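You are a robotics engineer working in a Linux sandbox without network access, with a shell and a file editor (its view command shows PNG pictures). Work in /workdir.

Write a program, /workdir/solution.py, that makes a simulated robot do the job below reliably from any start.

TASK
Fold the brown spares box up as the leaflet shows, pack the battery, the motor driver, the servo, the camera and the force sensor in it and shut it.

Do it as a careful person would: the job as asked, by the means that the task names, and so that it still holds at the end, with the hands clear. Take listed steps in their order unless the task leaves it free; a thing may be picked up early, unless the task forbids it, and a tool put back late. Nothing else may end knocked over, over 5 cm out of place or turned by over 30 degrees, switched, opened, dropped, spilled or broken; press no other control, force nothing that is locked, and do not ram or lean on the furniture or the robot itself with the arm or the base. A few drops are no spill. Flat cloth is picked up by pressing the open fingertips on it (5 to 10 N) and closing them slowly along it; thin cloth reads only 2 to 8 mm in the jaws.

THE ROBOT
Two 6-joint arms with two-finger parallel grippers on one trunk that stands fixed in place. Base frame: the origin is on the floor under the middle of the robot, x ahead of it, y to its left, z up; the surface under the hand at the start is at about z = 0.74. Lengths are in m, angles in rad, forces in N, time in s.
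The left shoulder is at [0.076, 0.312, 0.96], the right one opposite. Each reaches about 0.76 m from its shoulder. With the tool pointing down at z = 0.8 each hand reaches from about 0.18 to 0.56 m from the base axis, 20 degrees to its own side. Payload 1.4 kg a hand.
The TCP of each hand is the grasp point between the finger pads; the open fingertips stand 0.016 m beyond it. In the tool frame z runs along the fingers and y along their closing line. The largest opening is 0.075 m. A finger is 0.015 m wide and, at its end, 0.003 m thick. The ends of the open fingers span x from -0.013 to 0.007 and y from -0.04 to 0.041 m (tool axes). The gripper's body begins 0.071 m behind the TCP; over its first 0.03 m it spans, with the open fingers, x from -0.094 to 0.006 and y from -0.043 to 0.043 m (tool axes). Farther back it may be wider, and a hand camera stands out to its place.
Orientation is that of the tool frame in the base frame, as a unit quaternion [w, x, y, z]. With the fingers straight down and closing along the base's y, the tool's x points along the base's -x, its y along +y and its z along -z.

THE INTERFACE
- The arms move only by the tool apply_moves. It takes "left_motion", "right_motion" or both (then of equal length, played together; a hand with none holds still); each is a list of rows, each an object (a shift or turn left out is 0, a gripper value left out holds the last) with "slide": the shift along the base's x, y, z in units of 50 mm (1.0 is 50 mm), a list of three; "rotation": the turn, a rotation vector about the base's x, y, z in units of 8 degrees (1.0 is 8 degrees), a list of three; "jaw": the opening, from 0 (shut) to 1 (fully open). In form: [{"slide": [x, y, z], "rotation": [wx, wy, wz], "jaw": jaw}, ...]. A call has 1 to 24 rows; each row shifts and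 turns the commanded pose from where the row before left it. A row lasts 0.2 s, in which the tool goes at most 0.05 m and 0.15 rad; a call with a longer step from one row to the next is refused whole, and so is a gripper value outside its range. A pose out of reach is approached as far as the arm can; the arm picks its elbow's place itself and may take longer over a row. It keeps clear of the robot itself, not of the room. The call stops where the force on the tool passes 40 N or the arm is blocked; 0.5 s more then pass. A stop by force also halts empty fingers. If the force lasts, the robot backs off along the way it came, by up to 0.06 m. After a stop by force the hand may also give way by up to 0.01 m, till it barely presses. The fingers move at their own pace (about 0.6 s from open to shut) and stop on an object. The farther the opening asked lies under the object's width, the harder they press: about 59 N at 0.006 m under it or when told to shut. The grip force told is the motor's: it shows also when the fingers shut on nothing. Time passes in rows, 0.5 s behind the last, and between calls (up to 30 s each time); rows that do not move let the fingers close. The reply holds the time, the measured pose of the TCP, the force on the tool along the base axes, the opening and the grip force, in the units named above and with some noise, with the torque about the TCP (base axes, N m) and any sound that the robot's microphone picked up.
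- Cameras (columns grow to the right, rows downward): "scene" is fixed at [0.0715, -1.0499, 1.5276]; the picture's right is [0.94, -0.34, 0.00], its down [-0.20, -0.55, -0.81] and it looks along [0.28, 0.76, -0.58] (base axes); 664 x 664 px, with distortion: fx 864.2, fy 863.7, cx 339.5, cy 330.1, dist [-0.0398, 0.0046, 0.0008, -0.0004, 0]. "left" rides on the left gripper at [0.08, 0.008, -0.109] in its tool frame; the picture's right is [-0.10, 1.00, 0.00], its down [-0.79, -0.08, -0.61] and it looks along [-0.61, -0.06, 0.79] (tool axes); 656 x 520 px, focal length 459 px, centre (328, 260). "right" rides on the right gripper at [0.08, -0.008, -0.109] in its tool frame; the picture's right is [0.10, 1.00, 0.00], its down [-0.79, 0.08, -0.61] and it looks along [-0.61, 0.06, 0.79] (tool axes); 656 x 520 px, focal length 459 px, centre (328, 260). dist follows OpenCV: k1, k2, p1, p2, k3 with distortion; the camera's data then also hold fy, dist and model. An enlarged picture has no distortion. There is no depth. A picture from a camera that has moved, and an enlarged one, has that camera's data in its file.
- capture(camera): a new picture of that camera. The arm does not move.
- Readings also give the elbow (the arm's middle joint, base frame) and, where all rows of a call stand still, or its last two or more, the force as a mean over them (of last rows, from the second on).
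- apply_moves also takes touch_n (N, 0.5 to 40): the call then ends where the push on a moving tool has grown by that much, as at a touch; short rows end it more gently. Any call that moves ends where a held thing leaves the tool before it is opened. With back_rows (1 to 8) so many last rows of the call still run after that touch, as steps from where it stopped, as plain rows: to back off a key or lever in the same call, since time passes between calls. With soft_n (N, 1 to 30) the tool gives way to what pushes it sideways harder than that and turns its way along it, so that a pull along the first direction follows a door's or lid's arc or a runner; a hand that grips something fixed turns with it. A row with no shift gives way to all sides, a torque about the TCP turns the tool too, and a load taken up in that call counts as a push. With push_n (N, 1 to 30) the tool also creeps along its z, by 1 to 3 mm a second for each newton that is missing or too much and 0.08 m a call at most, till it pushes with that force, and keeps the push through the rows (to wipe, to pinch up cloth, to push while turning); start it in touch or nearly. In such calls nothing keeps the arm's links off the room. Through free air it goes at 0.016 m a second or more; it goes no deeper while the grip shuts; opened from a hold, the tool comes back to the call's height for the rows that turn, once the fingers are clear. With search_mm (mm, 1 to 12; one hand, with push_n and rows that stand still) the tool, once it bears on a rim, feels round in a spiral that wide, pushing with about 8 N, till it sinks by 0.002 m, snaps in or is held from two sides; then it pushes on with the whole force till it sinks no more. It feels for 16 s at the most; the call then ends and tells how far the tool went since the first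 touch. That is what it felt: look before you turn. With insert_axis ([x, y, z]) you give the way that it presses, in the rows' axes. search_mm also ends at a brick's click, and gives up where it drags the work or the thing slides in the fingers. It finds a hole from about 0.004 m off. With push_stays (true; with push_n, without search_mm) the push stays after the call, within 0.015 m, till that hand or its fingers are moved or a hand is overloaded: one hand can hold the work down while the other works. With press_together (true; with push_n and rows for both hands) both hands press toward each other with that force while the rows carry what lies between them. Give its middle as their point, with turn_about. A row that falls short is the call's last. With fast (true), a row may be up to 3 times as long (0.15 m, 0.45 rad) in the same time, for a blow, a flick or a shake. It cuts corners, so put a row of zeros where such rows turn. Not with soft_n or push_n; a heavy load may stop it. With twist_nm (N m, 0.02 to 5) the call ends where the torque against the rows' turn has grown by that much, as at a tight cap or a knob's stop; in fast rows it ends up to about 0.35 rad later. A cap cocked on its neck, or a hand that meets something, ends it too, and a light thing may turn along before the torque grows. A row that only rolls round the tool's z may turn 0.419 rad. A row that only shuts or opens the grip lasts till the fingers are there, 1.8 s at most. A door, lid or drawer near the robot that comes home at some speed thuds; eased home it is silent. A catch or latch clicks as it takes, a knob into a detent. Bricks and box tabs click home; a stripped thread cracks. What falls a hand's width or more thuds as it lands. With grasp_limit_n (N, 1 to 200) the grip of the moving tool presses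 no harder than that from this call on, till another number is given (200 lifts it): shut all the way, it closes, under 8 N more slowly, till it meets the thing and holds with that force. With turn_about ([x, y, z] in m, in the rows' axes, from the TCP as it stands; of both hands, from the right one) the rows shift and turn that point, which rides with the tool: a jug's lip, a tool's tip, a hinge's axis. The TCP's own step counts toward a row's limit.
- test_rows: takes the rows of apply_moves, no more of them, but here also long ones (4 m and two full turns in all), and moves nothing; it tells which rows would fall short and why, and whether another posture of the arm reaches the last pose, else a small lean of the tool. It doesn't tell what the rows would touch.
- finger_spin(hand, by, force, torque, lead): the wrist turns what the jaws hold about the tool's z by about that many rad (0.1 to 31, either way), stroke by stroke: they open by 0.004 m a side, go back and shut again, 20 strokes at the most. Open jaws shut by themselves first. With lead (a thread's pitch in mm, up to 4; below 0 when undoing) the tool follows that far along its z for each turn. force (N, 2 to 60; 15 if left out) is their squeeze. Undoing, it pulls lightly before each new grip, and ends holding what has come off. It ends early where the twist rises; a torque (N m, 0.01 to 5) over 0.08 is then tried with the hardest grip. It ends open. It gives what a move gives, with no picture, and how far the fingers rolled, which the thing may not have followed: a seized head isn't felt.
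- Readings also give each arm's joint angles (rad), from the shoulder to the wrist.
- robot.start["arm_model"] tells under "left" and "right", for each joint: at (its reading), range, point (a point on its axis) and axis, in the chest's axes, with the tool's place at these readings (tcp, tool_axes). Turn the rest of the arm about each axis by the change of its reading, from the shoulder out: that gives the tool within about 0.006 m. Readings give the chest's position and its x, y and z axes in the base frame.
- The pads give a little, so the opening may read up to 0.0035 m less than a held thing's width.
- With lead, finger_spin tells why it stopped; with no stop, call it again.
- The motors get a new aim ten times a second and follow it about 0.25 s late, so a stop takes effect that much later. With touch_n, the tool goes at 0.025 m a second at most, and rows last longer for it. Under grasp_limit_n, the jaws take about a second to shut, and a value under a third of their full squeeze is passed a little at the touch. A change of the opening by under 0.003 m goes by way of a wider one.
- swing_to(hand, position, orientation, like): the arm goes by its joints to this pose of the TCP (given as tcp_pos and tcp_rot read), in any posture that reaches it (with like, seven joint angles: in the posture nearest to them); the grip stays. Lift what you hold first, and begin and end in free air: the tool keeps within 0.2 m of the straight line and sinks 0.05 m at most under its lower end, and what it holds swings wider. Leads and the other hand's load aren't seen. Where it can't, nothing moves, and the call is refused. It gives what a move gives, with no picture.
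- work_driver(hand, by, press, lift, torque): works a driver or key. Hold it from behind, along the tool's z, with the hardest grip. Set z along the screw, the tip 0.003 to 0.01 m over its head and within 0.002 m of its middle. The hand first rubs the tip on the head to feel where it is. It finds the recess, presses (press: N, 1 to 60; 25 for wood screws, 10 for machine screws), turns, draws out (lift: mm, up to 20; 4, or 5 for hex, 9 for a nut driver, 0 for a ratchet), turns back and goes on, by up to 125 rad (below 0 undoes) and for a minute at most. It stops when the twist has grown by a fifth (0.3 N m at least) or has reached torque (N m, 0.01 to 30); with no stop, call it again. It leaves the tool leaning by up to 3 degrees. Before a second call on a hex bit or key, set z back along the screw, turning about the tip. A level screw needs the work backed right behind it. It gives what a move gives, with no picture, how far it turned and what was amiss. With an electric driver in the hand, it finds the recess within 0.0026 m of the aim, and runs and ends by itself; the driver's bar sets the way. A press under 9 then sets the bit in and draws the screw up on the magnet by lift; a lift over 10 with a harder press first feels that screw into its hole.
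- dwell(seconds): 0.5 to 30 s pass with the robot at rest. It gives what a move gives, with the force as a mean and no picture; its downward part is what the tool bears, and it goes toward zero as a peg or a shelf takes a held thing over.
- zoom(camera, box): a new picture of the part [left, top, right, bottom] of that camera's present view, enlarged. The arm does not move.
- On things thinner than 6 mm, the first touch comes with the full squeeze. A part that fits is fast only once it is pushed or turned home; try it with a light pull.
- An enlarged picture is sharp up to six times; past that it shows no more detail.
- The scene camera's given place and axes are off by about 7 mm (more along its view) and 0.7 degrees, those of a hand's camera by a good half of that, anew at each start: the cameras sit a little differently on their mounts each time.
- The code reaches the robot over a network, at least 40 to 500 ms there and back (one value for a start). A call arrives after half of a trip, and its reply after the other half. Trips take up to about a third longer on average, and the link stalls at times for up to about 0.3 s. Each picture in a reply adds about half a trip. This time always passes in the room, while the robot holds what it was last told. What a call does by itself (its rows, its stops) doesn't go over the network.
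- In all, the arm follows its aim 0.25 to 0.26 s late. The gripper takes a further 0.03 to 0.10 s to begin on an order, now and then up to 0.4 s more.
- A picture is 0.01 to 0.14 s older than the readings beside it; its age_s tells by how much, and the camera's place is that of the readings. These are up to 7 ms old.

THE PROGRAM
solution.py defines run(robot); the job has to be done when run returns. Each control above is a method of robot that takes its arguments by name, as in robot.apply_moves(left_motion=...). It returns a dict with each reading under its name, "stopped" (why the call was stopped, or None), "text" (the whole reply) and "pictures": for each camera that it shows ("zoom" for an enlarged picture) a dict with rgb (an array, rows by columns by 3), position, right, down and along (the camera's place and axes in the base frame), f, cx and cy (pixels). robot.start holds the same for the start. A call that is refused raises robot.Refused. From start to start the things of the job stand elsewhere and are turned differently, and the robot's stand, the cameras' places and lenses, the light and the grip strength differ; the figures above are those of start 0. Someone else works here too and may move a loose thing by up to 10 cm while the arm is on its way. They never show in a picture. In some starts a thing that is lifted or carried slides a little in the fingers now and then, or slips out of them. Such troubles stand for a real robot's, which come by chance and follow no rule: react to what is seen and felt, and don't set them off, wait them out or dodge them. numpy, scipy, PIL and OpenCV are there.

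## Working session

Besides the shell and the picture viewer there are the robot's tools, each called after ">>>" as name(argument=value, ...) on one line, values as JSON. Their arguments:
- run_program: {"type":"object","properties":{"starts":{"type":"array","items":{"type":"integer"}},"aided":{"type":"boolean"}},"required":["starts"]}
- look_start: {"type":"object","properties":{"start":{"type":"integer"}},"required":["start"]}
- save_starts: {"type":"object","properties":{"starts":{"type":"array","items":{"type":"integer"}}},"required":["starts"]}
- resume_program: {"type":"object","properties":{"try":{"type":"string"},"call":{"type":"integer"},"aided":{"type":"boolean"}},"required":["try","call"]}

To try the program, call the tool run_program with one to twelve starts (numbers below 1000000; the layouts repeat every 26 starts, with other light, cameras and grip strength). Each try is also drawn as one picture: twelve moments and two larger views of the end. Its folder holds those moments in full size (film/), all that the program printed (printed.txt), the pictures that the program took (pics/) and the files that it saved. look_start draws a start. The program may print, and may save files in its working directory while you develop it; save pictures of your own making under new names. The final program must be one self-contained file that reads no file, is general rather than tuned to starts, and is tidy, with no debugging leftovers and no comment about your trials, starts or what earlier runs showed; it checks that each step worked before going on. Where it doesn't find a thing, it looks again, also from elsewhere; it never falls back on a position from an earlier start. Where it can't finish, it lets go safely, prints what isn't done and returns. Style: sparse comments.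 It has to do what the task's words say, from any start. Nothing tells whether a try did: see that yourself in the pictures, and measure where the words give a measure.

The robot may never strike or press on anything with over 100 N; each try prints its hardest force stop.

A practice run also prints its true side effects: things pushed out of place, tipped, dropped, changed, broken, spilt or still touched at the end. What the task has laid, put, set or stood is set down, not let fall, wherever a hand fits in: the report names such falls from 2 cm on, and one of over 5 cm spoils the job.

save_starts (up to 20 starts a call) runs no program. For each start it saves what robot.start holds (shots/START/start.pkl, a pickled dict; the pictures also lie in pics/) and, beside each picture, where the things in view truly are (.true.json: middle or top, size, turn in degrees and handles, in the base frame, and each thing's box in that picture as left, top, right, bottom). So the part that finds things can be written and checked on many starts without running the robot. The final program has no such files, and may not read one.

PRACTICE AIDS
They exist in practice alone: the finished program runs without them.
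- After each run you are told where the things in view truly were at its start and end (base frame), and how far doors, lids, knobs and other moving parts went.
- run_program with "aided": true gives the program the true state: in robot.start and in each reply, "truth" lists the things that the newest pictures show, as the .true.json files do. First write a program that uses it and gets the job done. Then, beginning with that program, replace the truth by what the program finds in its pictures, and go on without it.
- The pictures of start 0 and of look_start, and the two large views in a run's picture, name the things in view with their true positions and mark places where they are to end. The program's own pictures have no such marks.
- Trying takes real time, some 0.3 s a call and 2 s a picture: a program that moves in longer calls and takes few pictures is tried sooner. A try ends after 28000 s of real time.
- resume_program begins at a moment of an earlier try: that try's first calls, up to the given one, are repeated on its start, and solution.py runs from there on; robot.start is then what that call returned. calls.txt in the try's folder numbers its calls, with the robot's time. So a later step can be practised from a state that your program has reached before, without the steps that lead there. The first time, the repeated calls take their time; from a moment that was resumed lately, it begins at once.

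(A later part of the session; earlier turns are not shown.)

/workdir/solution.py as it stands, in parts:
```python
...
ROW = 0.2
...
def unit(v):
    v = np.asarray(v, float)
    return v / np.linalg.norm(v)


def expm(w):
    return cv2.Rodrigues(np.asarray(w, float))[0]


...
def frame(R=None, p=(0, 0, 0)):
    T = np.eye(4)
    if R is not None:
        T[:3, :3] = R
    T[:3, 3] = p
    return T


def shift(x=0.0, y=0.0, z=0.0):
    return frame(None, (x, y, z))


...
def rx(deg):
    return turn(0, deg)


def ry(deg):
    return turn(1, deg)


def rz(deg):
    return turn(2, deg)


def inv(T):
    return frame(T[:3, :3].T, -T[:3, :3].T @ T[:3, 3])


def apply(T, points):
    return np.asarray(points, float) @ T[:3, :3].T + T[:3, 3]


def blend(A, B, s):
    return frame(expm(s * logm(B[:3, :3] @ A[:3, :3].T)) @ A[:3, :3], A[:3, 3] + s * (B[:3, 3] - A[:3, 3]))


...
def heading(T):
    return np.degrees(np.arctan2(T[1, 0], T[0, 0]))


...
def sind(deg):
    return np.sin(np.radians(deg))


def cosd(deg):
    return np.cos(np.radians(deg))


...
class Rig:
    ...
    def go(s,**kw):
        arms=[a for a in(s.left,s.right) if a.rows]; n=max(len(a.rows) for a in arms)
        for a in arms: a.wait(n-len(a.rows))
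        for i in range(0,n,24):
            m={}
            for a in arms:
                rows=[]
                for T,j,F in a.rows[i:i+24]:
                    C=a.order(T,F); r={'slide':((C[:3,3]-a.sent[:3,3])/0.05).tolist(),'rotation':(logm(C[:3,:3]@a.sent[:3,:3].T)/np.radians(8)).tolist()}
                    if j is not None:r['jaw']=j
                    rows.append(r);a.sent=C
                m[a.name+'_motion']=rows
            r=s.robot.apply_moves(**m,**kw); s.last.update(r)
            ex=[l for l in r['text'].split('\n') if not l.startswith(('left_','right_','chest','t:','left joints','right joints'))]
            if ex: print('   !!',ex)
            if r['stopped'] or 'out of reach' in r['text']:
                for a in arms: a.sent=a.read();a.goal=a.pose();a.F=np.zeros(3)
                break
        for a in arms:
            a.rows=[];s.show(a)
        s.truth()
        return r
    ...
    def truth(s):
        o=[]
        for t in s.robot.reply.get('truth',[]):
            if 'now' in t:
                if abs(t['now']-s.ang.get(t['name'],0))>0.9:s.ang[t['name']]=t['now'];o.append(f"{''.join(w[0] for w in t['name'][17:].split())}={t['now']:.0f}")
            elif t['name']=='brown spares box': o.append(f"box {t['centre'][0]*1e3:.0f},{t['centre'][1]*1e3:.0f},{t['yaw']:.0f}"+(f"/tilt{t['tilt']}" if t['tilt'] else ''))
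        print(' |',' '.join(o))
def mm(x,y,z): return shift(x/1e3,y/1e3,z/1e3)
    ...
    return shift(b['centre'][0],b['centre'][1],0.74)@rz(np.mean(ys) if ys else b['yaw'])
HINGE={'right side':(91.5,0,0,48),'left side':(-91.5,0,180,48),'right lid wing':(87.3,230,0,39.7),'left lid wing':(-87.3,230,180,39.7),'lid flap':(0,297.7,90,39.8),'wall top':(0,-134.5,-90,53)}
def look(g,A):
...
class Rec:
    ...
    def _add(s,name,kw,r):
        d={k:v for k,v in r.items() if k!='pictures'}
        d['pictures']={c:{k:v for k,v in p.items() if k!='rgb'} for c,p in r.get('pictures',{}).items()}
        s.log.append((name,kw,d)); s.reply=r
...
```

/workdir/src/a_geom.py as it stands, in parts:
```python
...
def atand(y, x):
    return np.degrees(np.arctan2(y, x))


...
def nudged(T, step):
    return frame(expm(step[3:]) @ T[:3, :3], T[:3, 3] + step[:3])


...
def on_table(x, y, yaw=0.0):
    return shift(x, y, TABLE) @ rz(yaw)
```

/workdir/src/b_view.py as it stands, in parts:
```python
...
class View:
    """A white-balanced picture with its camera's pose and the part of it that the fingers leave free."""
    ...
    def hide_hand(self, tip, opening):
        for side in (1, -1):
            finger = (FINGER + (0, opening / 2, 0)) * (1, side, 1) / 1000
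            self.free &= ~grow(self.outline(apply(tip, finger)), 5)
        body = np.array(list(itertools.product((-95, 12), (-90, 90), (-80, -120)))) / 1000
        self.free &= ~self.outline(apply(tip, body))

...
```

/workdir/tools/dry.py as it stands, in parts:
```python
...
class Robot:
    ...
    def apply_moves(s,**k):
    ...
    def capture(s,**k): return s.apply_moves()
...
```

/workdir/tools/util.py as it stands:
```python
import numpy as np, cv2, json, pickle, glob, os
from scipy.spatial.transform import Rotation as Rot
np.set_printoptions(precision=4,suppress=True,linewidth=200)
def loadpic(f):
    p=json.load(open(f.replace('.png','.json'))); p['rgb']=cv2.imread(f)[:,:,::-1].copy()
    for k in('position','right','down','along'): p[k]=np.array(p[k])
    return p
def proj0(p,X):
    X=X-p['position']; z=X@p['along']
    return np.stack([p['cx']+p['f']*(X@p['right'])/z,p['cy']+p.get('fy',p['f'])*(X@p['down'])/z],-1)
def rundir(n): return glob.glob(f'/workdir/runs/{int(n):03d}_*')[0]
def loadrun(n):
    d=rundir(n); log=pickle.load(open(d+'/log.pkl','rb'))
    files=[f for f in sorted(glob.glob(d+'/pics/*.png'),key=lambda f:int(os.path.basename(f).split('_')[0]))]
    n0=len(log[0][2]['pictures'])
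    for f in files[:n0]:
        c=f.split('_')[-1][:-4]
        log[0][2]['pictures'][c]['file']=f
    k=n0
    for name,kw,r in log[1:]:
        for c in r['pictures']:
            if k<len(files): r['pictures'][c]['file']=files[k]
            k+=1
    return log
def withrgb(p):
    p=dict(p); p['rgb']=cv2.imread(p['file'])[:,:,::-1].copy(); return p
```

View /workdir/v/a.png

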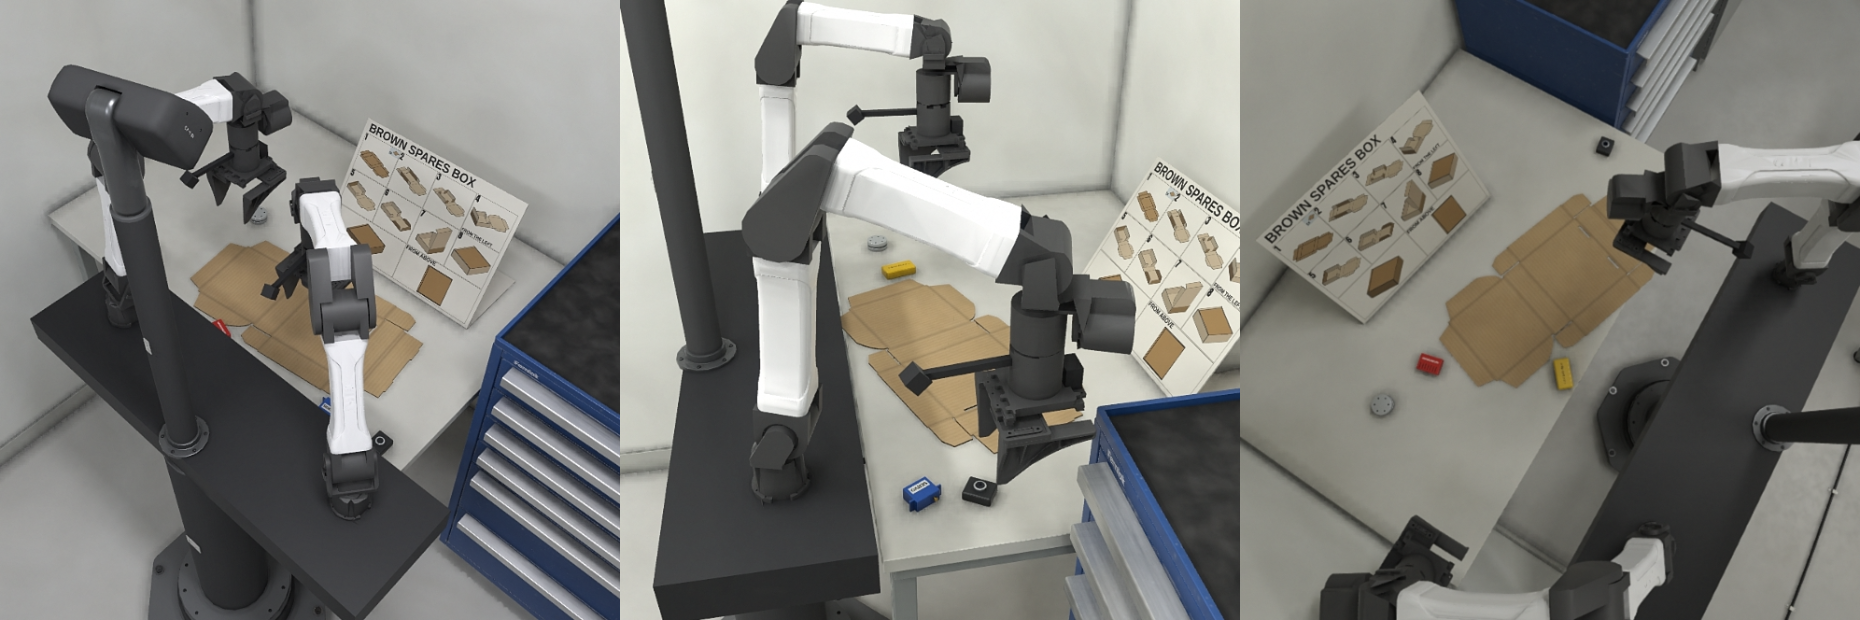

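```bash
cd /workdir && cat > src/d_arm.py <<'E'
# The arms. Poses are those of the fingertips' middle, with the tool's axes.

DOWN = ry(180)
TIP = mm(z=16)
LOW = np.array([-148, -88, 4, -88, -88, -118])
HIGH = np.array([148, 118, 175, 88, 88, 118])
STIFFNESS = np.array([250, 230, 190, 19, 19, 11])
SAG = np.array([0.04, 0.1, 0.3])
# Spread of the errors: joint zeros, shoulder place, camera place and turn, sag.
SPREAD = np.r_[[2.0] * 6, [0.008] * 3, [0.004] * 3, [0.008] * 3, 0.7 * SAG]
# Balls (x, y, z, radius) that cover a finger and the rest of the hand.
FINGER_BALLS = np.array([(1, 1, -4, 4), (-2, 2, -18, 8), (-9, 5, -42, 14), (-20, 9, -70, 22)])
HAND_BALLS = np.array([(-20, 25, -105, 25), (-20, -25, -105, 25), (-68, 25, -105, 25), (-68, -25, -105, 25),
                       (-44, 0, -145, 33), (-44, 0, -185, 38), (40, 0, -130, 10), (88, 0, -135, 18)])


class Stopped(Failed):
    pass


def links(side, q):
    shoulder = shift(0.06, 0.3 * side, 0.96) @ rz(q[0]) @ shift(0.02) @ ry(q[1])
    elbow = shoulder @ shift(z=0.264) @ ry(q[2] - 90)
    wrist = elbow @ shift(0.245, 0, 0.06) @ ry(q[3])
    cross = wrist @ shift(0.074) @ rz(-q[4])
    return np.array([shoulder, elbow, wrist, cross, cross @ rx(q[5]) @ shift(0.1663, 0, -0.044) @ ry(90)])


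def joints(side, tcp):
    w = apply(tcp, (-0.044, 0, -0.1663)) - (0.06, 0.3 * side, 0.96)
    q0 = atand(w[1], w[0])
    local = rz(-q0) @ tcp
    z = local[:3, 2]
    pitch, q4 = atand(-z[2], z[0]), -atand(z[1], np.hypot(z[0], z[2]))
    y = (rz(q4) @ ry(-pitch) @ local)[:3, 1]
    r, h = np.hypot(w[0], w[1]) - 0.02 - 0.074 * cosd(pitch), w[2] + 0.074 * sind(pitch)
    a, b, d = 0.264, np.hypot(0.245, 0.06), np.hypot(r, h)
    q1 = atand(r, h) - np.degrees(np.arccos(np.clip((a * a + d * d - b * b) / (2 * a * d), -1, 1)))
    bend = np.degrees(np.arccos(np.clip((d * d - a * a - b * b) / (2 * a * b), -1, 1)))
    q2 = bend + atand(0.06, 0.245) - 1000 * max(0, d - a - b + 0.005)
    return np.array([q0, q1, q2, pitch - q1 - q2 + 90, q4, atand(y[2], y[1])])


def sag_torques(side, q):
    r = links(side, np.r_[0, q[1:]])[:, 0, 3]
    places = np.array([(r[0] + r[1]) / 2, (r[1] + r[2]) / 2, r[3] + 0.45 * (r[3] - r[2])])
    return np.array([np.array([12.8, 8.8, 13.9])[i:] @ (places[i:] - r[i]) for i in range(3)])


def apart(balls, others):
    distance = np.linalg.norm(balls[:, None, :3] - others[None, :, :3], axis=2)
    return (distance - balls[:, None, 3] - others[None, :, 3]).min()


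class Arm:
    def __init__(self, rig, name):
        self.rig, self.name, self.side = rig, name, 1 if name == "left" else -1
        self.errors, self.bias = np.zeros(len(SPREAD)), np.zeros(3)
        self.mount = inv(self.read()) @ View(rig.robot.start["pictures"][name]).pose
        self.opening = self.width
        self.restart()

    def restart(self):
        self.sent, self.goal, self.push, self.rows = self.read(), self.pose, np.zeros(3), []

    def read(self):
        w, *v = self.rig.readings[f"{self.name}_tcp_rot"]
        return frame(expm(unit(v) * 2 * np.arctan2(np.linalg.norm(v), w)), self.rig.readings[f"{self.name}_tcp_pos"])

    @property
    def pose(self):
        return shift(*self.bias) @ self.true(self.read(), self.errors)

    @property
    def width(self):
        return self.rig.readings[f"{self.name}_grip_width"] * 1000

    @property
    def force(self):
        return np.array(self.rig.readings[f"{self.name}_ft_force"])

    def drift(self, q, errors):
        return errors[:6] + np.r_[0, (SAG + errors[15:]) * sag_torques(self.side, q), 0, 0]

    def true(self, tcp, errors):
        q = joints(self.side, tcp)
        return shift(*errors[6:9]) @ links(self.side, q + self.drift(q, errors))[-1] @ TIP

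    def camera(self, errors):
        return inv(TIP) @ nudged(self.mount, errors[9:15])

    def posture(self, pose):
        q = joints(self.side, shift(*-self.errors[6:9] - self.bias) @ pose @ inv(TIP))
        return q - self.drift(q, self.errors)

    def placed(self, q):
        return shift(*self.errors[6:9] + self.bias) @ links(self.side, q + self.drift(q, self.errors))[-1] @ TIP

    def slack(self, pose):
        q = self.posture(pose)
        return min((q - LOW).min(), (HIGH - q).min())

    def balls(self, pose, opening=None):
        finger = FINGER_BALLS + (0, (self.opening if opening is None else opening) / 2, 0, 0)
        hand = np.r_[finger, finger * (1, -1, 1, 1), HAND_BALLS] / 1000
        _, elbow, wrist, _, _ = links(self.side, joints(self.side, pose @ inv(TIP)))
        forearm = np.r_[np.linspace(wrist[:3, 3], elbow[:3, 3], 5), [apply(wrist, (0.07, 0, 0.06))]]
        return np.r_[np.c_[apply(pose, hand[:, :3]), hand[:, 3]], np.c_[forearm, [0.042] * 6]]

    def order(self, pose, push):
        """The command that takes the tip to the pose and makes the soft joints push there."""
        q = self.posture(pose)
        if push.any():
            tips = np.array([(links(self.side, q + step)[-1] @ TIP)[:3, 3] for step in np.r_[[[0] * 6], np.eye(6) / 100]])
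            q = q + np.degrees((tips[1:] - tips[0]) / np.radians(0.01) @ push / STIFFNESS)
        return links(self.side, np.clip(q, LOW, HIGH))[-1]

    def to(self, *poses, speed=0.17, push=(0, 0, 0)):
        """Queues an eased motion through the poses; the push (N) builds up on the way to the first."""
        poses = [self.goal, *poses]
        pushes = np.r_[[self.push], np.broadcast_to(push, (len(poses) - 1, 3))]
        steps = np.array([gap(a, b) for a, b in zip(poses, poses[1:])])
        changes = [steps[:, :3] / speed, steps[:, 3:] / 0.66, np.diff(pushes, axis=0) / 60]
        times = np.r_[0, np.cumsum(np.linalg.norm(changes, axis=2).max(0) + 1e-6)]
        pace = np.convolve(np.ones(int(np.ceil(times[-1] / ROW))), np.ones(1 + int(speed / 0.05)))
        for place in np.interp(np.cumsum(pace) / pace.sum() * times[-1], times, np.arange(len(poses))):
            i = min(int(place), len(steps) - 1)
            s = place - i
            self.rows.append((nudged(poses[i], s * steps[i]), (1 - s) * pushes[i] + s * pushes[i + 1], self.opening))
        self.goal, self.push = poses[-1], pushes[-1]
        return self

    def press(self, newtons):
        return self.to(self.goal, speed=0.05, push=(0, 0, -newtons))

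    def jaw(self, opening, rows=0):
        self.opening = float(np.clip(opening, 0, 75))
        return self.wait(rows)

    def wait(self, rows):
        self.rows += [(self.goal, self.push, self.opening)] * rows
        return self

    def go(self, **options):
        self.rig.play(**options)
        return self

    def take(self, count):
        rows = []
        for pose, push, opening in self.rows[:count]:
            step = gap(self.sent, self.order(pose, push))
            step /= max(1, np.linalg.norm(step[:3]) / 0.049, np.linalg.norm(step[3:]) / 0.148)
            self.sent = nudged(self.sent, step)
            rows.append({"slide": (step[:3] / 0.05).tolist(), "rotation": (np.degrees(step[3:]) / 8).tolist(), "jaw": opening / 75})
        del self.rows[:count]
        return rows

    def view(self):
        view = View(self.rig.robot.capture(camera=self.name)["pictures"][self.name])
        view.arm, view.tcp, view.opening = self, view.pose @ inv(self.mount), self.width
        self.aim(view)
        return view

    def aim(self, view):
        tip = self.true(view.tcp, self.errors)
        view.pose = tip @ self.camera(self.errors)
        view.hide_hand(tip, view.opening)

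    def trust(self, view):
        """Takes over where the fitted view says the tip is."""
        bias = gap(self.true(view.tcp, self.errors), view.pose @ inv(self.camera(self.errors)))[:3]
        self.goal, self.bias = shift(*bias - self.bias) @ self.goal, bias

    def tip_pixels(self, view, errors):
        tips = apply(inv(self.camera(errors)), [(0.006, s * (view.opening / 2000 + 0.0012), 0) for s in (-1, 1)])
        return view.centre + view.focal * tips[:, :2] / tips[:, 2:]


class Rig:
    def __init__(self, robot):
        self.robot, self.readings, self.heard = robot, dict(robot.start), ""
        self.left, self.right = self.arms = Arm(self, "left"), Arm(self, "right")

    def other(self, arm):
        return self.left if arm is self.right else self.right

    def note(self, reply):
        self.readings.update(reply)
        self.heard += reply["text"]

    def play(self, **options):
        arms = [arm for arm in self.arms if arm.rows]
        length = max((len(arm.rows) for arm in arms), default=0)
        for arm in arms:
            arm.wait(length - len(arm.rows))
        calls = -(-length // 24)
        for _ in range(calls):
            reply = self.robot.apply_moves(**{f"{arm.name}_motion": arm.take(-(-length // calls)) for arm in arms}, **options)
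            self.note(reply)
            short = [arm for arm in arms if f"{arm.name} hand out of reach" in reply["text"]]
            if reply["stopped"] or short:
                for arm in arms:
                    arm.restart()
                raise Stopped(reply["stopped"] or f"the {short[0].name} arm fell short")

    def rest(self, seconds):
        self.note(self.robot.dwell(seconds=seconds))

    def calibrate(self, groups):
        """Fits the arms' errors to groups of (box pose, fitted views) and returns the corrected box poses."""
        size = len(SPREAD)
        noise = np.diag(np.r_[[0.0006] * 3, [0.002] * 3] ** 2)
        whiten = {view: np.linalg.inv(np.linalg.cholesky(view.covariance[:6, :6] + noise)) for _, views in groups for view in views}

        def corrected(x):
            return [shift(*move[:2] / 20) @ pose @ rz(10 * move[2]) for (pose, _), move in zip(groups, x[2 * size:].reshape(-1, 3))]

        def misses(x):
            errors = dict(zip(self.arms, x[:2 * size].reshape(2, -1) * SPREAD))
            result = []
            for (_, views), pose in zip(groups, corrected(x)):
                for view in views:
                    arm = view.arm
                    camera = arm.true(view.tcp, errors[arm]) @ arm.camera(errors[arm])
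                    result += [*whiten[view] @ gap(camera, pose @ view.in_box)]
                    for seen, due in zip(view.tips, arm.tip_pixels(view, errors[arm])):
                        result += [] if seen is None else [*(seen - due) / 0.7]
            return np.r_[x, 2.5 * np.arcsinh(np.array(result) / 2.5)]

        guess = np.r_[self.left.errors / SPREAD, self.right.errors / SPREAD, np.zeros(3 * len(groups))]
        x = least_squares(misses, guess, method="lm", ftol=1e-3).x
        for arm, errors in zip(self.arms, x[:2 * size].reshape(2, -1) * SPREAD):
            arm.errors, arm.bias = errors, np.zeros(3)
            arm.goal = arm.true(arm.sent, errors)
        return corrected(x)


E
cat > exp/rec.py <<'E'


import pickle as _pk, builtins as _bi, traceback as _tb
np.set_printoptions(precision=2,suppress=True,linewidth=200)
_LOG=open('log.txt','w')
def print(*a,**k):
    _bi.print(*a,**k,file=_LOG); _LOG.flush()
def _f(v): return ','.join(f'{x:.0f}' for x in v)
def _tn(n): return n[17:].replace('lid wing','wing').replace('lid flap','flap')
def _ab(n): return n if ' ' not in n else ''.join(w[0] for w in n.split())
class Rec:
    def __init__(s,robot):
        s._r=robot; s.start=robot.start; s.Refused=robot.Refused; s.log=[]; s.n=0; s.ang={}; s.shown={}; s.box=None; s._add('start',{},robot.start)
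    def _add(s,name,kw,r):
        d={k:v for k,v in r.items() if k!='pictures'}
        d['pictures']={c:{k:v for k,v in p.items() if k!='rgb'} for c,p in r.get('pictures',{}).items()}
        s.log.append((name,kw,d)); s.reply=r
        for t in r.get('truth',[]):
            if 'now' in t and t['name'].startswith('brown'): s.ang[_tn(t['name'])]=t['now']
            if t['name']=='brown spares box': s.box=t
        if name in('apply_moves','dwell'):
            ex=[l for l in r['text'].split('\n') if not l.startswith(('left_','right_','chest','t:','left joints','right joints','stops so far'))]
            if ex: print('   !!',s.n,ex)
    def news(s):
        o=[f"box {_f(np.r_[np.array(s.box['centre'][:2])*1e3,s.box['yaw']])}"+(f"/tilt{s.box['tilt']}" if s.box['tilt'] else '')] if s.box else []
        for k,v in s.ang.items():
            if abs(v-s.shown.get(k,0))>0.9: s.shown[k]=v;o.append(f'{_ab(k)}={v:.0f}')
        return ' '.join(o)
    def __getattr__(s,name):
        f=getattr(s._r,name)
        def g(**kw):
            r=f(**kw); s.n+=1; s._add(name,kw,r); return r
        return g
_play=Rig.play
def _p(s,**k):
    arms=[a for a in s.arms if a.rows]
    try: _play(s,**k)
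    finally:
        B=inv(_BOX[0].pose) if _BOX else np.eye(4)
        print(f"#{s.robot.n} t{s.readings['t']:.0f}",*[f"{a.name[0]} {_f((B@a.goal)[:3,3]*1e3)} d {_f((B@a.pose-B@a.goal)[:3,3]*1e3)} F {_f(B[:3,:3]@a.force)} w{a.width:.1f}"+(f' LIM{a.slack(a.goal):.0f}' if a.slack(a.goal)<0 else '') for a in arms],'|',s.robot.news())
Rig.play=_p
_BOX=[];_ROB=[]
_fit=Box.fit
def _ft(s,view,*a,**k):
    un=[n for n in NAMES if s.doubt[n]>2.5]; p0=view.pose
    due,found=_fit(s,view,*a,**k);_BOX[:]=[s];R=_ROB[0]
    if 'camera' not in k: print(f"  #{R.n} fit {found.sum():.0f}/{due.sum():.0f} box {_f(s.pose[:2,3]*1e3)},{heading(s.pose):.1f} cam {_f(gap(p0,view.pose)*1e3)}",*[f"{_ab(n)}={s.angle[n]:.0f}~{s.doubt[n]:.0f}"+(f"({R.ang[n]:.0f})" if n in R.ang else '') for n in NAMES if n in un or abs(s.angle[n]-R.ang.get(n,s.angle[n]))>3])
    return due,found
Box.fit=_ft
_run=run
def run(robot):
    R=Rec(robot);_ROB[:]=[R]
    try: _run(R)
    except Exception:
        print(_tb.format_exc())
    finally: _pk.dump(R.log,open('log.pkl','wb'))
E
cat > exp/p1.py <<'E'
def run(robot):
    import pickle
    g=Rig(robot);L,R=g.left,g.right
    L.to(on_table(0.33,0.2)@mm(z=120)@DOWN);R.to(on_table(0.33,-0.2)@mm(z=200)@DOWN,on_table(0.33,-0.2)@mm(z=120)@DOWN).go()
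    rng=np.random.default_rng(0);D=[]
    def row(a,T):
        s=gap(a.sent,T@inv(TIP));return [{"slide":(s[:3]/0.05).tolist(),"rotation":(np.degrees(s[3:])/8).tolist()}]
    def rnd(a,x,y):
        while 1:
            T=on_table(rng.uniform(*x),rng.uniform(*y))@mm(z=rng.uniform(0,130))@rx(rng.uniform(-30,30))@ry(rng.uniform(-40,30))@rz(rng.uniform(-140,140))@DOWN
            if min(a.slack(blend(a.goal,T,s)) for s in(.3,.6,1))>4: return T
    for i in range(110):
        T=rnd(R,(0.14,0.3),(-0.3,0.1));r=robot.test_rows(right_motion=row(R,T));D.append((L.goal,T,r['text']))
    while len(D)<260:
        A,B=rnd(L,(0.3,0.45),(-0.02,0.15)),rnd(R,(0.3,0.45),(-0.15,0.02))
        if -0.02<apart(L.balls(A),R.balls(B))<0.07 and min(L.balls(A)[:16,0].min(),R.balls(B)[:16,0].min())>0.23:
            r=robot.test_rows(left_motion=row(L,A),right_motion=row(R,B));D.append((A,B,r['text']))
    pickle.dump((L.goal,R.goal,D),open('probe.pkl','wb'))
E
printf '#!/bin/bash\ncat src/[a-y]_*.py exp/$1.py exp/rec.py > solution.py; python3 -m py_compile solution.py\n' > mk; ./mk p1
```

```text
(no output)
```

>>> run_program(starts=[7], aided=true)

```text
start 7: the program ran to its end; ended at 0 s after 1 calls; force stops 0; side effects: none; picture: runs/023_start7/film.png
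truly, at the start (base frame, m): brown spares box middle [0.429, -0.003, 0.741], turned 4.0 degrees; battery middle [0.605, 0.455, 0.749], turned 95.0 degrees; brown spares box inside top [0.428, -0.001, 0.743], turned 4.0 degrees; motor driver middle [0.534, 0.351, 0.749], turned -92.0 degrees; servo middle [0.293, -0.195, 0.75], turned -96.0 degrees; camera middle [0.519, -0.249, 0.75], turned -110.0 degrees; force sensor middle [0.336, 0.433, 0.749], turned -4.0 degrees; brown spares box left lid wing middle [0.309, 0.209, 0.741], turned to 0.0 degrees (shut 90.0, open 0.0); brown spares box lid middle [0.415, 0.213, 0.741], turned to 0.0 degrees (shut 90.0, open 0.0); brown spares box left back ear middle [0.306, 0.099, 0.741], turned to 0.0 degrees (shut 90.0, open 0.0); brown spares box lid flap middle [0.408, 0.313, 0.741], turned to 0.0 degrees (shut 90.0, open 0.0); brown spares box back wall middle [0.421, 0.107, 0.741], turned to -0.0 degrees (shut 90.0, open 0.0); brown spares box right lid wing middle [0.52, 0.223, 0.741], turned to 0.0 degrees (shut 90.0, open 0.0); brown spares box left side middle [0.313, -0.011, 0.741], turned to 0.0 degrees (shut 90.0, open 0.0); brown spares box right back ear middle [0.537, 0.114, 0.741], turned to 0.0 degrees (shut 90.0, open 0.0); top tool chest drawer middle [0.611, -0.7, 0.872], slid to 0.0 (shut 0.0, open 0.375)
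truly, at the end (base frame, m): brown spares box middle [0.429, -0.003, 0.741], turned 4.0 degrees; battery middle [0.605, 0.455, 0.749], turned 95.0 degrees; brown spares box inside top [0.428, -0.001, 0.743], turned 4.0 degrees; motor driver middle [0.534, 0.351, 0.749], turned -92.0 degrees; servo middle [0.293, -0.195, 0.75], turned -96.0 degrees; camera middle [0.519, -0.249, 0.75], turned -110.0 degrees; force sensor middle [0.336, 0.433, 0.749], turned -4.0 degrees; brown spares box left lid wing middle [0.309, 0.209, 0.741], turned to 0.0 degrees (shut 90.0, open 0.0); brown spares box lid middle [0.415, 0.213, 0.741], turned to 0.0 degrees (shut 90.0, open 0.0); brown spares box left back ear middle [0.306, 0.099, 0.741], turned to 0.0 degrees (shut 90.0, open 0.0); brown spares box lid flap middle [0.408, 0.313, 0.741], turned to 0.0 degrees (shut 90.0, open 0.0); brown spares box back wall middle [0.421, 0.107, 0.741], turned to -0.0 degrees (shut 90.0, open 0.0); brown spares box right lid wing middle [0.52, 0.223, 0.741], turned to 0.0 degrees (shut 90.0, open 0.0); brown spares box left side middle [0.313, -0.011, 0.741], turned to 0.0 degrees (shut 90.0, open 0.0); brown spares box right back ear middle [0.537, 0.114, 0.741], turned to 0.0 degrees (shut 90.0, open 0.0); top tool chest drawer middle [0.611, -0.7, 0.872], slid to 0.0 (shut 0.0, open 0.375)
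truly, parts that move: brown spares box left lid wing turns from 90 (shut) to 0 (open) degrees: 0 at the start, 0 to 0 on the way, 0 at the end; brown spares box lid turns from 90 (shut) to 0 (open) degrees: 0 at the start, 0 to 0 on the way, 0 at the end; brown spares box left back ear turns from 90 (shut) to 0 (open) degrees: 0 at the start, 0 to 0 on the way, 0 at the end; brown spares box lid flap turns from 90 (shut) to 0 (open) degrees: 0 at the start, 0 to 0 on the way, 0 at the end; brown spares box back wall turns from 90 (shut) to 0 (open) degrees: -0 at the start, -0 to -0 on the way, -0 at the end; brown spares box right lid wing turns from 90 (shut) to 0 (open) degrees: 0 at the start, 0 to 0 on the way, 0 at the end; brown spares box left side turns from 90 (shut) to 0 (open) degrees: 0 at the start, 0 to 0 on the way, 0 at the end; brown spares box right back ear turns from 90 (shut) to 0 (open) degrees: 0 at the start, 0 to 0 on the way, 0 at the end
```

```bash
cd /workdir; cat runs/023*/log.txt; cat > /tmp/t.py <<'E'
from dev import *
L0,R0,D=pickle.load(open(glob.glob('runs/023*/probe.pkl')[0],'rb'))
class A(Arm):
    def __init__(s,side): s.side=side;s.opening=75
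L,R=A(1),A(-1)
for d in D[:2]+D[-2:]: print(d[2][:330])
def plate(b): 
    d=np.c_[b[:,0]-0.14,abs(b[:,2]-0.87)-0.025];return np.linalg.norm(np.maximum(d,0),axis=1)+np.minimum(d.max(1),0)-b[:,3]
print(' '.join(f"{d*1e3:.0f}{'X' if x else ''}/{i}" for d,i,x in sorted((plate(R.balls(b)).min(),plate(R.balls(b)).argmin(),'meet' in t) for a,b,t in D[:110])))
print(' '.join(f"{d*1e3:.0f}{'X' if x else ''}" for d,x in sorted((apart(L.balls(a),R.balls(b)),'meet' in t) for a,b,t in D[110:])))
E
./py /tmp/t.py
```

```text
#0 t0 l 330,200,860 d -0,14,116 F -1,-1,-0 w75.2 r 330,-200,860 d 42,-251,70 F -0,-0,-0 w74.9 | box 429,-3,4
Traceback (most recent call last):
  File "solution.py", line 763, in run
    try: _run(R)
         ~~~~^^^
  File "solution.py", line 696, in run
    L.to(on_table(0.33,0.2)@mm(z=120)@DOWN);R.to(on_table(0.33,-0.2)@mm(z=200)@DOWN,on_table(0.33,-0.2)@mm(z=120)@DOWN).go()
                                            ~~~~~~~~~~~~~~~~~~~~~~~~~~~~~~~~~~~~~~~~~~~~~~~~~~~~~~~~~~~~~~~~~~~~~~~~~~~~~~^^
  File "solution.py", line 600, in go
    self.rig.play(**options)
    ~~~~~~~~~~~~~^^^^^^^^^^^
  File "solution.py", line 747, in _p
    try: _play(s,**k)
         ~~~~~^^^^^^^
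  File "solution.py", line 653, in play
    reply = self.robot.apply_moves(**{f"{arm.name}_motion": arm.take(-(-length // calls)) for arm in arms}, **options)
  File "solution.py", line 742, in g
    r=f(**kw); s.n+=1; s._add(name,kw,r); return r
Refused: 1.0026666666666666 is not a number from 0 to 1
Traceback (most recent call last):
  File "/tmp/t.py", line 2, in <module>
    L0,R0,D=pickle.load(open(glob.glob('runs/023*/probe.pkl')[0],'rb'))
                             ~~~~~~~~~~~~~~~~~~~~~~~~~~~~~~~~^^^
IndexError: list index out of range
```

```bash
cd /workdir && ls . src exp tools && cat src/a_geom.py src/b_view.py
```

```text
.:
__pycache__
exp
mk
pics
py
runs
shots
solution.py
src
start0
tools
v

exp:
arm1.py
base0.py
e1.py
e2.py
e3.py
e4.py
e5.py
e6.py
e7.py
e8.py
e9.py
h1.py
p1.py
rec.py

src:
a_geom.py
b_view.py
c_box.py
d_arm.py

tools:
cal0.py
dev.py
dry.py
flat.py
lay.py
mont.py
show.sh
top.py
util.py
"""Folds the brown spares box, packs the five parts in it and shuts it."""
import itertools

import cv2
import numpy as np
from scipy.optimize import least_squares

TABLE = 0.74
CARD = 0.003
ROW = 0.2


class Failed(Exception):
    pass


# Frames: 4 x 4 matrices, angles in degrees, mm() takes millimetres.

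def unit(v):
    v = np.asarray(v, float)
    return v / (np.linalg.norm(v, axis=-1, keepdims=True) + 1e-12)


def dot(a, b):
    return np.sum(a * b, axis=-1)


def sind(deg):
    return np.sin(np.radians(deg))


def cosd(deg):
    return np.cos(np.radians(deg))


def atand(y, x):
    return np.degrees(np.arctan2(y, x))


def wrap(deg, period=360):
    return (deg + period / 2) % period - period / 2


def expm(w):
    return cv2.Rodrigues(np.array(w, float))[0]


def logm(R):
    v = np.array([R[2, 1] - R[1, 2], R[0, 2] - R[2, 0], R[1, 0] - R[0, 1]]) / 2
    s, c = np.linalg.norm(v), (np.trace(R) - 1) / 2
    if s < 1e-6:
        return v if c > 0 else cv2.Rodrigues(np.ascontiguousarray(R))[0].ravel()
    return v * np.arctan2(s, c) / s


def frame(R=None, p=(0, 0, 0)):
    T = np.eye(4)
    if R is not None:
        T[:3, :3] = R
    T[:3, 3] = p
    return T


def shift(x=0.0, y=0.0, z=0.0):
    return frame(None, (x, y, z))


def mm(x=0.0, y=0.0, z=0.0):
    return frame(None, (x / 1000, y / 1000, z / 1000))


def turn(axis, deg):
    c, s = cosd(deg), sind(deg)
    i, j = (axis + 1) % 3, (axis + 2) % 3
    T = np.eye(4)
    T[i, i], T[i, j], T[j, i], T[j, j] = c, -s, s, c
    return T


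def rx(deg):
    return turn(0, deg)


def ry(deg):
    return turn(1, deg)


def rz(deg):
    return turn(2, deg)


def inv(T):
    return frame(T[:3, :3].T, -T[:3, :3].T @ T[:3, 3])


def apply(T, points):
    return np.asarray(points, float) @ T[:3, :3].T + T[:3, 3]


def gap(A, B):
    return np.r_[B[:3, 3] - A[:3, 3], logm(B[:3, :3] @ A[:3, :3].T)]


def nudged(T, step):
    return frame(expm(step[3:]) @ T[:3, :3], T[:3, 3] + step[:3])


def blend(A, B, s):
    return nudged(A, s * gap(A, B))


def heading(T):
    return atand(T[1, 0], T[0, 0])


def on_table(x, y, yaw=0.0):
    return shift(x, y, TABLE) @ rz(yaw)


# Pictures

FINGER = np.array([(7, 0, 1), (7, 3, 1), (-6, 0, 1), (-6, 3, 1), (7, 22, -55), (7, 22, -95), (7, 0, -95), (-62, 0, -95)])


def sample(image, uv):
    flat = (np.reshape(uv, (len(uv), -1, 2)) - 0.5).astype(np.float32)
    return cv2.remap(image, flat, None, cv2.INTER_LINEAR).reshape(np.shape(uv)[:-1] + image.shape[2:])


def blur(image, sigma):
    return cv2.GaussianBlur(image.astype(np.float32), (0, 0), sigma)


def grow(mask, radius):
    disc = cv2.getStructuringElement(cv2.MORPH_ELLIPSE, (2 * abs(radius) + 1,) * 2)
    return (cv2.dilate if radius > 0 else cv2.erode)(mask.astype(np.uint8), disc) > 0


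class View:
    """A white-balanced picture with its camera's pose and the part of it that the fingers leave free."""

    def __init__(self, picture):
        rgb = np.ascontiguousarray(picture["rgb"], np.uint8)
        self.focal = np.array([picture["f"], picture.get("fy", picture["f"])], float)
        self.centre = np.array([picture["cx"], picture["cy"]], float)
        if picture.get("dist") is not None:
            lens = np.r_[np.c_[np.diag(self.focal), self.centre], [[0, 0, 1]]]
            rgb = cv2.undistort(rgb, lens, np.array(picture["dist"], float))
        u, _, v = np.linalg.svd(np.c_[picture["right"], picture["down"], picture["along"]])
        self.pose = frame(u @ v, picture["position"])
        rgb = blur(rgb, 0.8) + 1
        level = rgb.mean(2)
        grey = (np.ptp(rgb, axis=2) < 0.2 * level) & (level > 70) & (level < 245)
        cast = np.median(rgb[grey] / level[grey, None], axis=0) if grey.sum() > 2000 else 1
        self.rgb = (rgb / cast).astype(np.float32)
        red, green, blue = np.moveaxis(self.rgb, 2, 0)
        self.level = self.rgb.mean(2)
        self.warmth = red - blue
        self.hue = (green - blue) / np.maximum(self.warmth, 1)
        self.tint = self.warmth / self.level
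        self.brown = (self.tint > 0.25) & (self.tint < 0.95) & (self.hue > 0.35) & (self.hue < 0.76) & (self.warmth > 14)
        self.free = np.zeros(level.shape, bool)
        self.free[3:-3, 3:-3] = True

    def project(self, points):
        p = apply(inv(self.pose), points)
        return self.centre + self.focal * p[..., :2] / np.maximum(p[..., 2:], 0.005)

    def on_plane(self, uv, z):
        rays = np.insert((uv - self.centre) / self.focal, 2, 1, axis=-1) @ self.pose[:3, :3].T
        return self.pose[:3, 3] + rays * (z - self.pose[2, 3]) / np.minimum(rays[..., 2:], -0.05)

    def shows(self, uv):
        return sample(self.free.astype(np.float32), uv) > 0.99

    def outline(self, points):
        hull = cv2.convexHull(np.clip((self.project(points) - 0.5) * 8, -1e5, 1e5).astype(np.int32))
        return cv2.fillConvexPoly(np.zeros(self.free.shape, np.uint8), hull, 1, shift=3) > 0

    def hide_hand(self, tip, opening):
        for side in (1, -1):
            finger = (FINGER + (0, opening / 2, 0)) * (1, side, 1) / 1000
            self.free &= ~grow(self.outline(apply(tip, finger)), 5)
        body = np.array(list(itertools.product((-95, 12), (-90, 90), (-80, -120)))) / 1000
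        self.free &= ~self.outline(apply(tip, body))

    def fingertip(self, guess):
        """Pixel of the fingertip near the guess, or None where its ground is not plain and light."""
        left, top = int(guess[0]) - 45, int(guess[1]) - 45
        red = cv2.resize(self.rgb[top:top + 100, left:left + 90, 0], None, fx=4, fy=4, interpolation=cv2.INTER_CUBIC)
        dark, light = np.percentile(red[-40:], 10), np.percentile(red[:160], 30)
        _, parts = cv2.connectedComponents((red < (dark + light) / 2).astype(np.uint8))
        if light < 1.6 * dark or not parts[-1].any():
            return None
        finger = parts == np.argmax(np.bincount(parts[-1])[1:]) + 1
        widths = finger.sum(1) / 4
        row = np.argmax(widths >= 2.5)
        if not 4 < row < 315 or not 23 < widths[row + 80] < 33 or not 8 < widths[row + 24] < 16:
            return None
        return np.array([left + (np.nonzero(finger[row:row + 8])[1].mean() + 0.5) / 4, top + row / 4])
```

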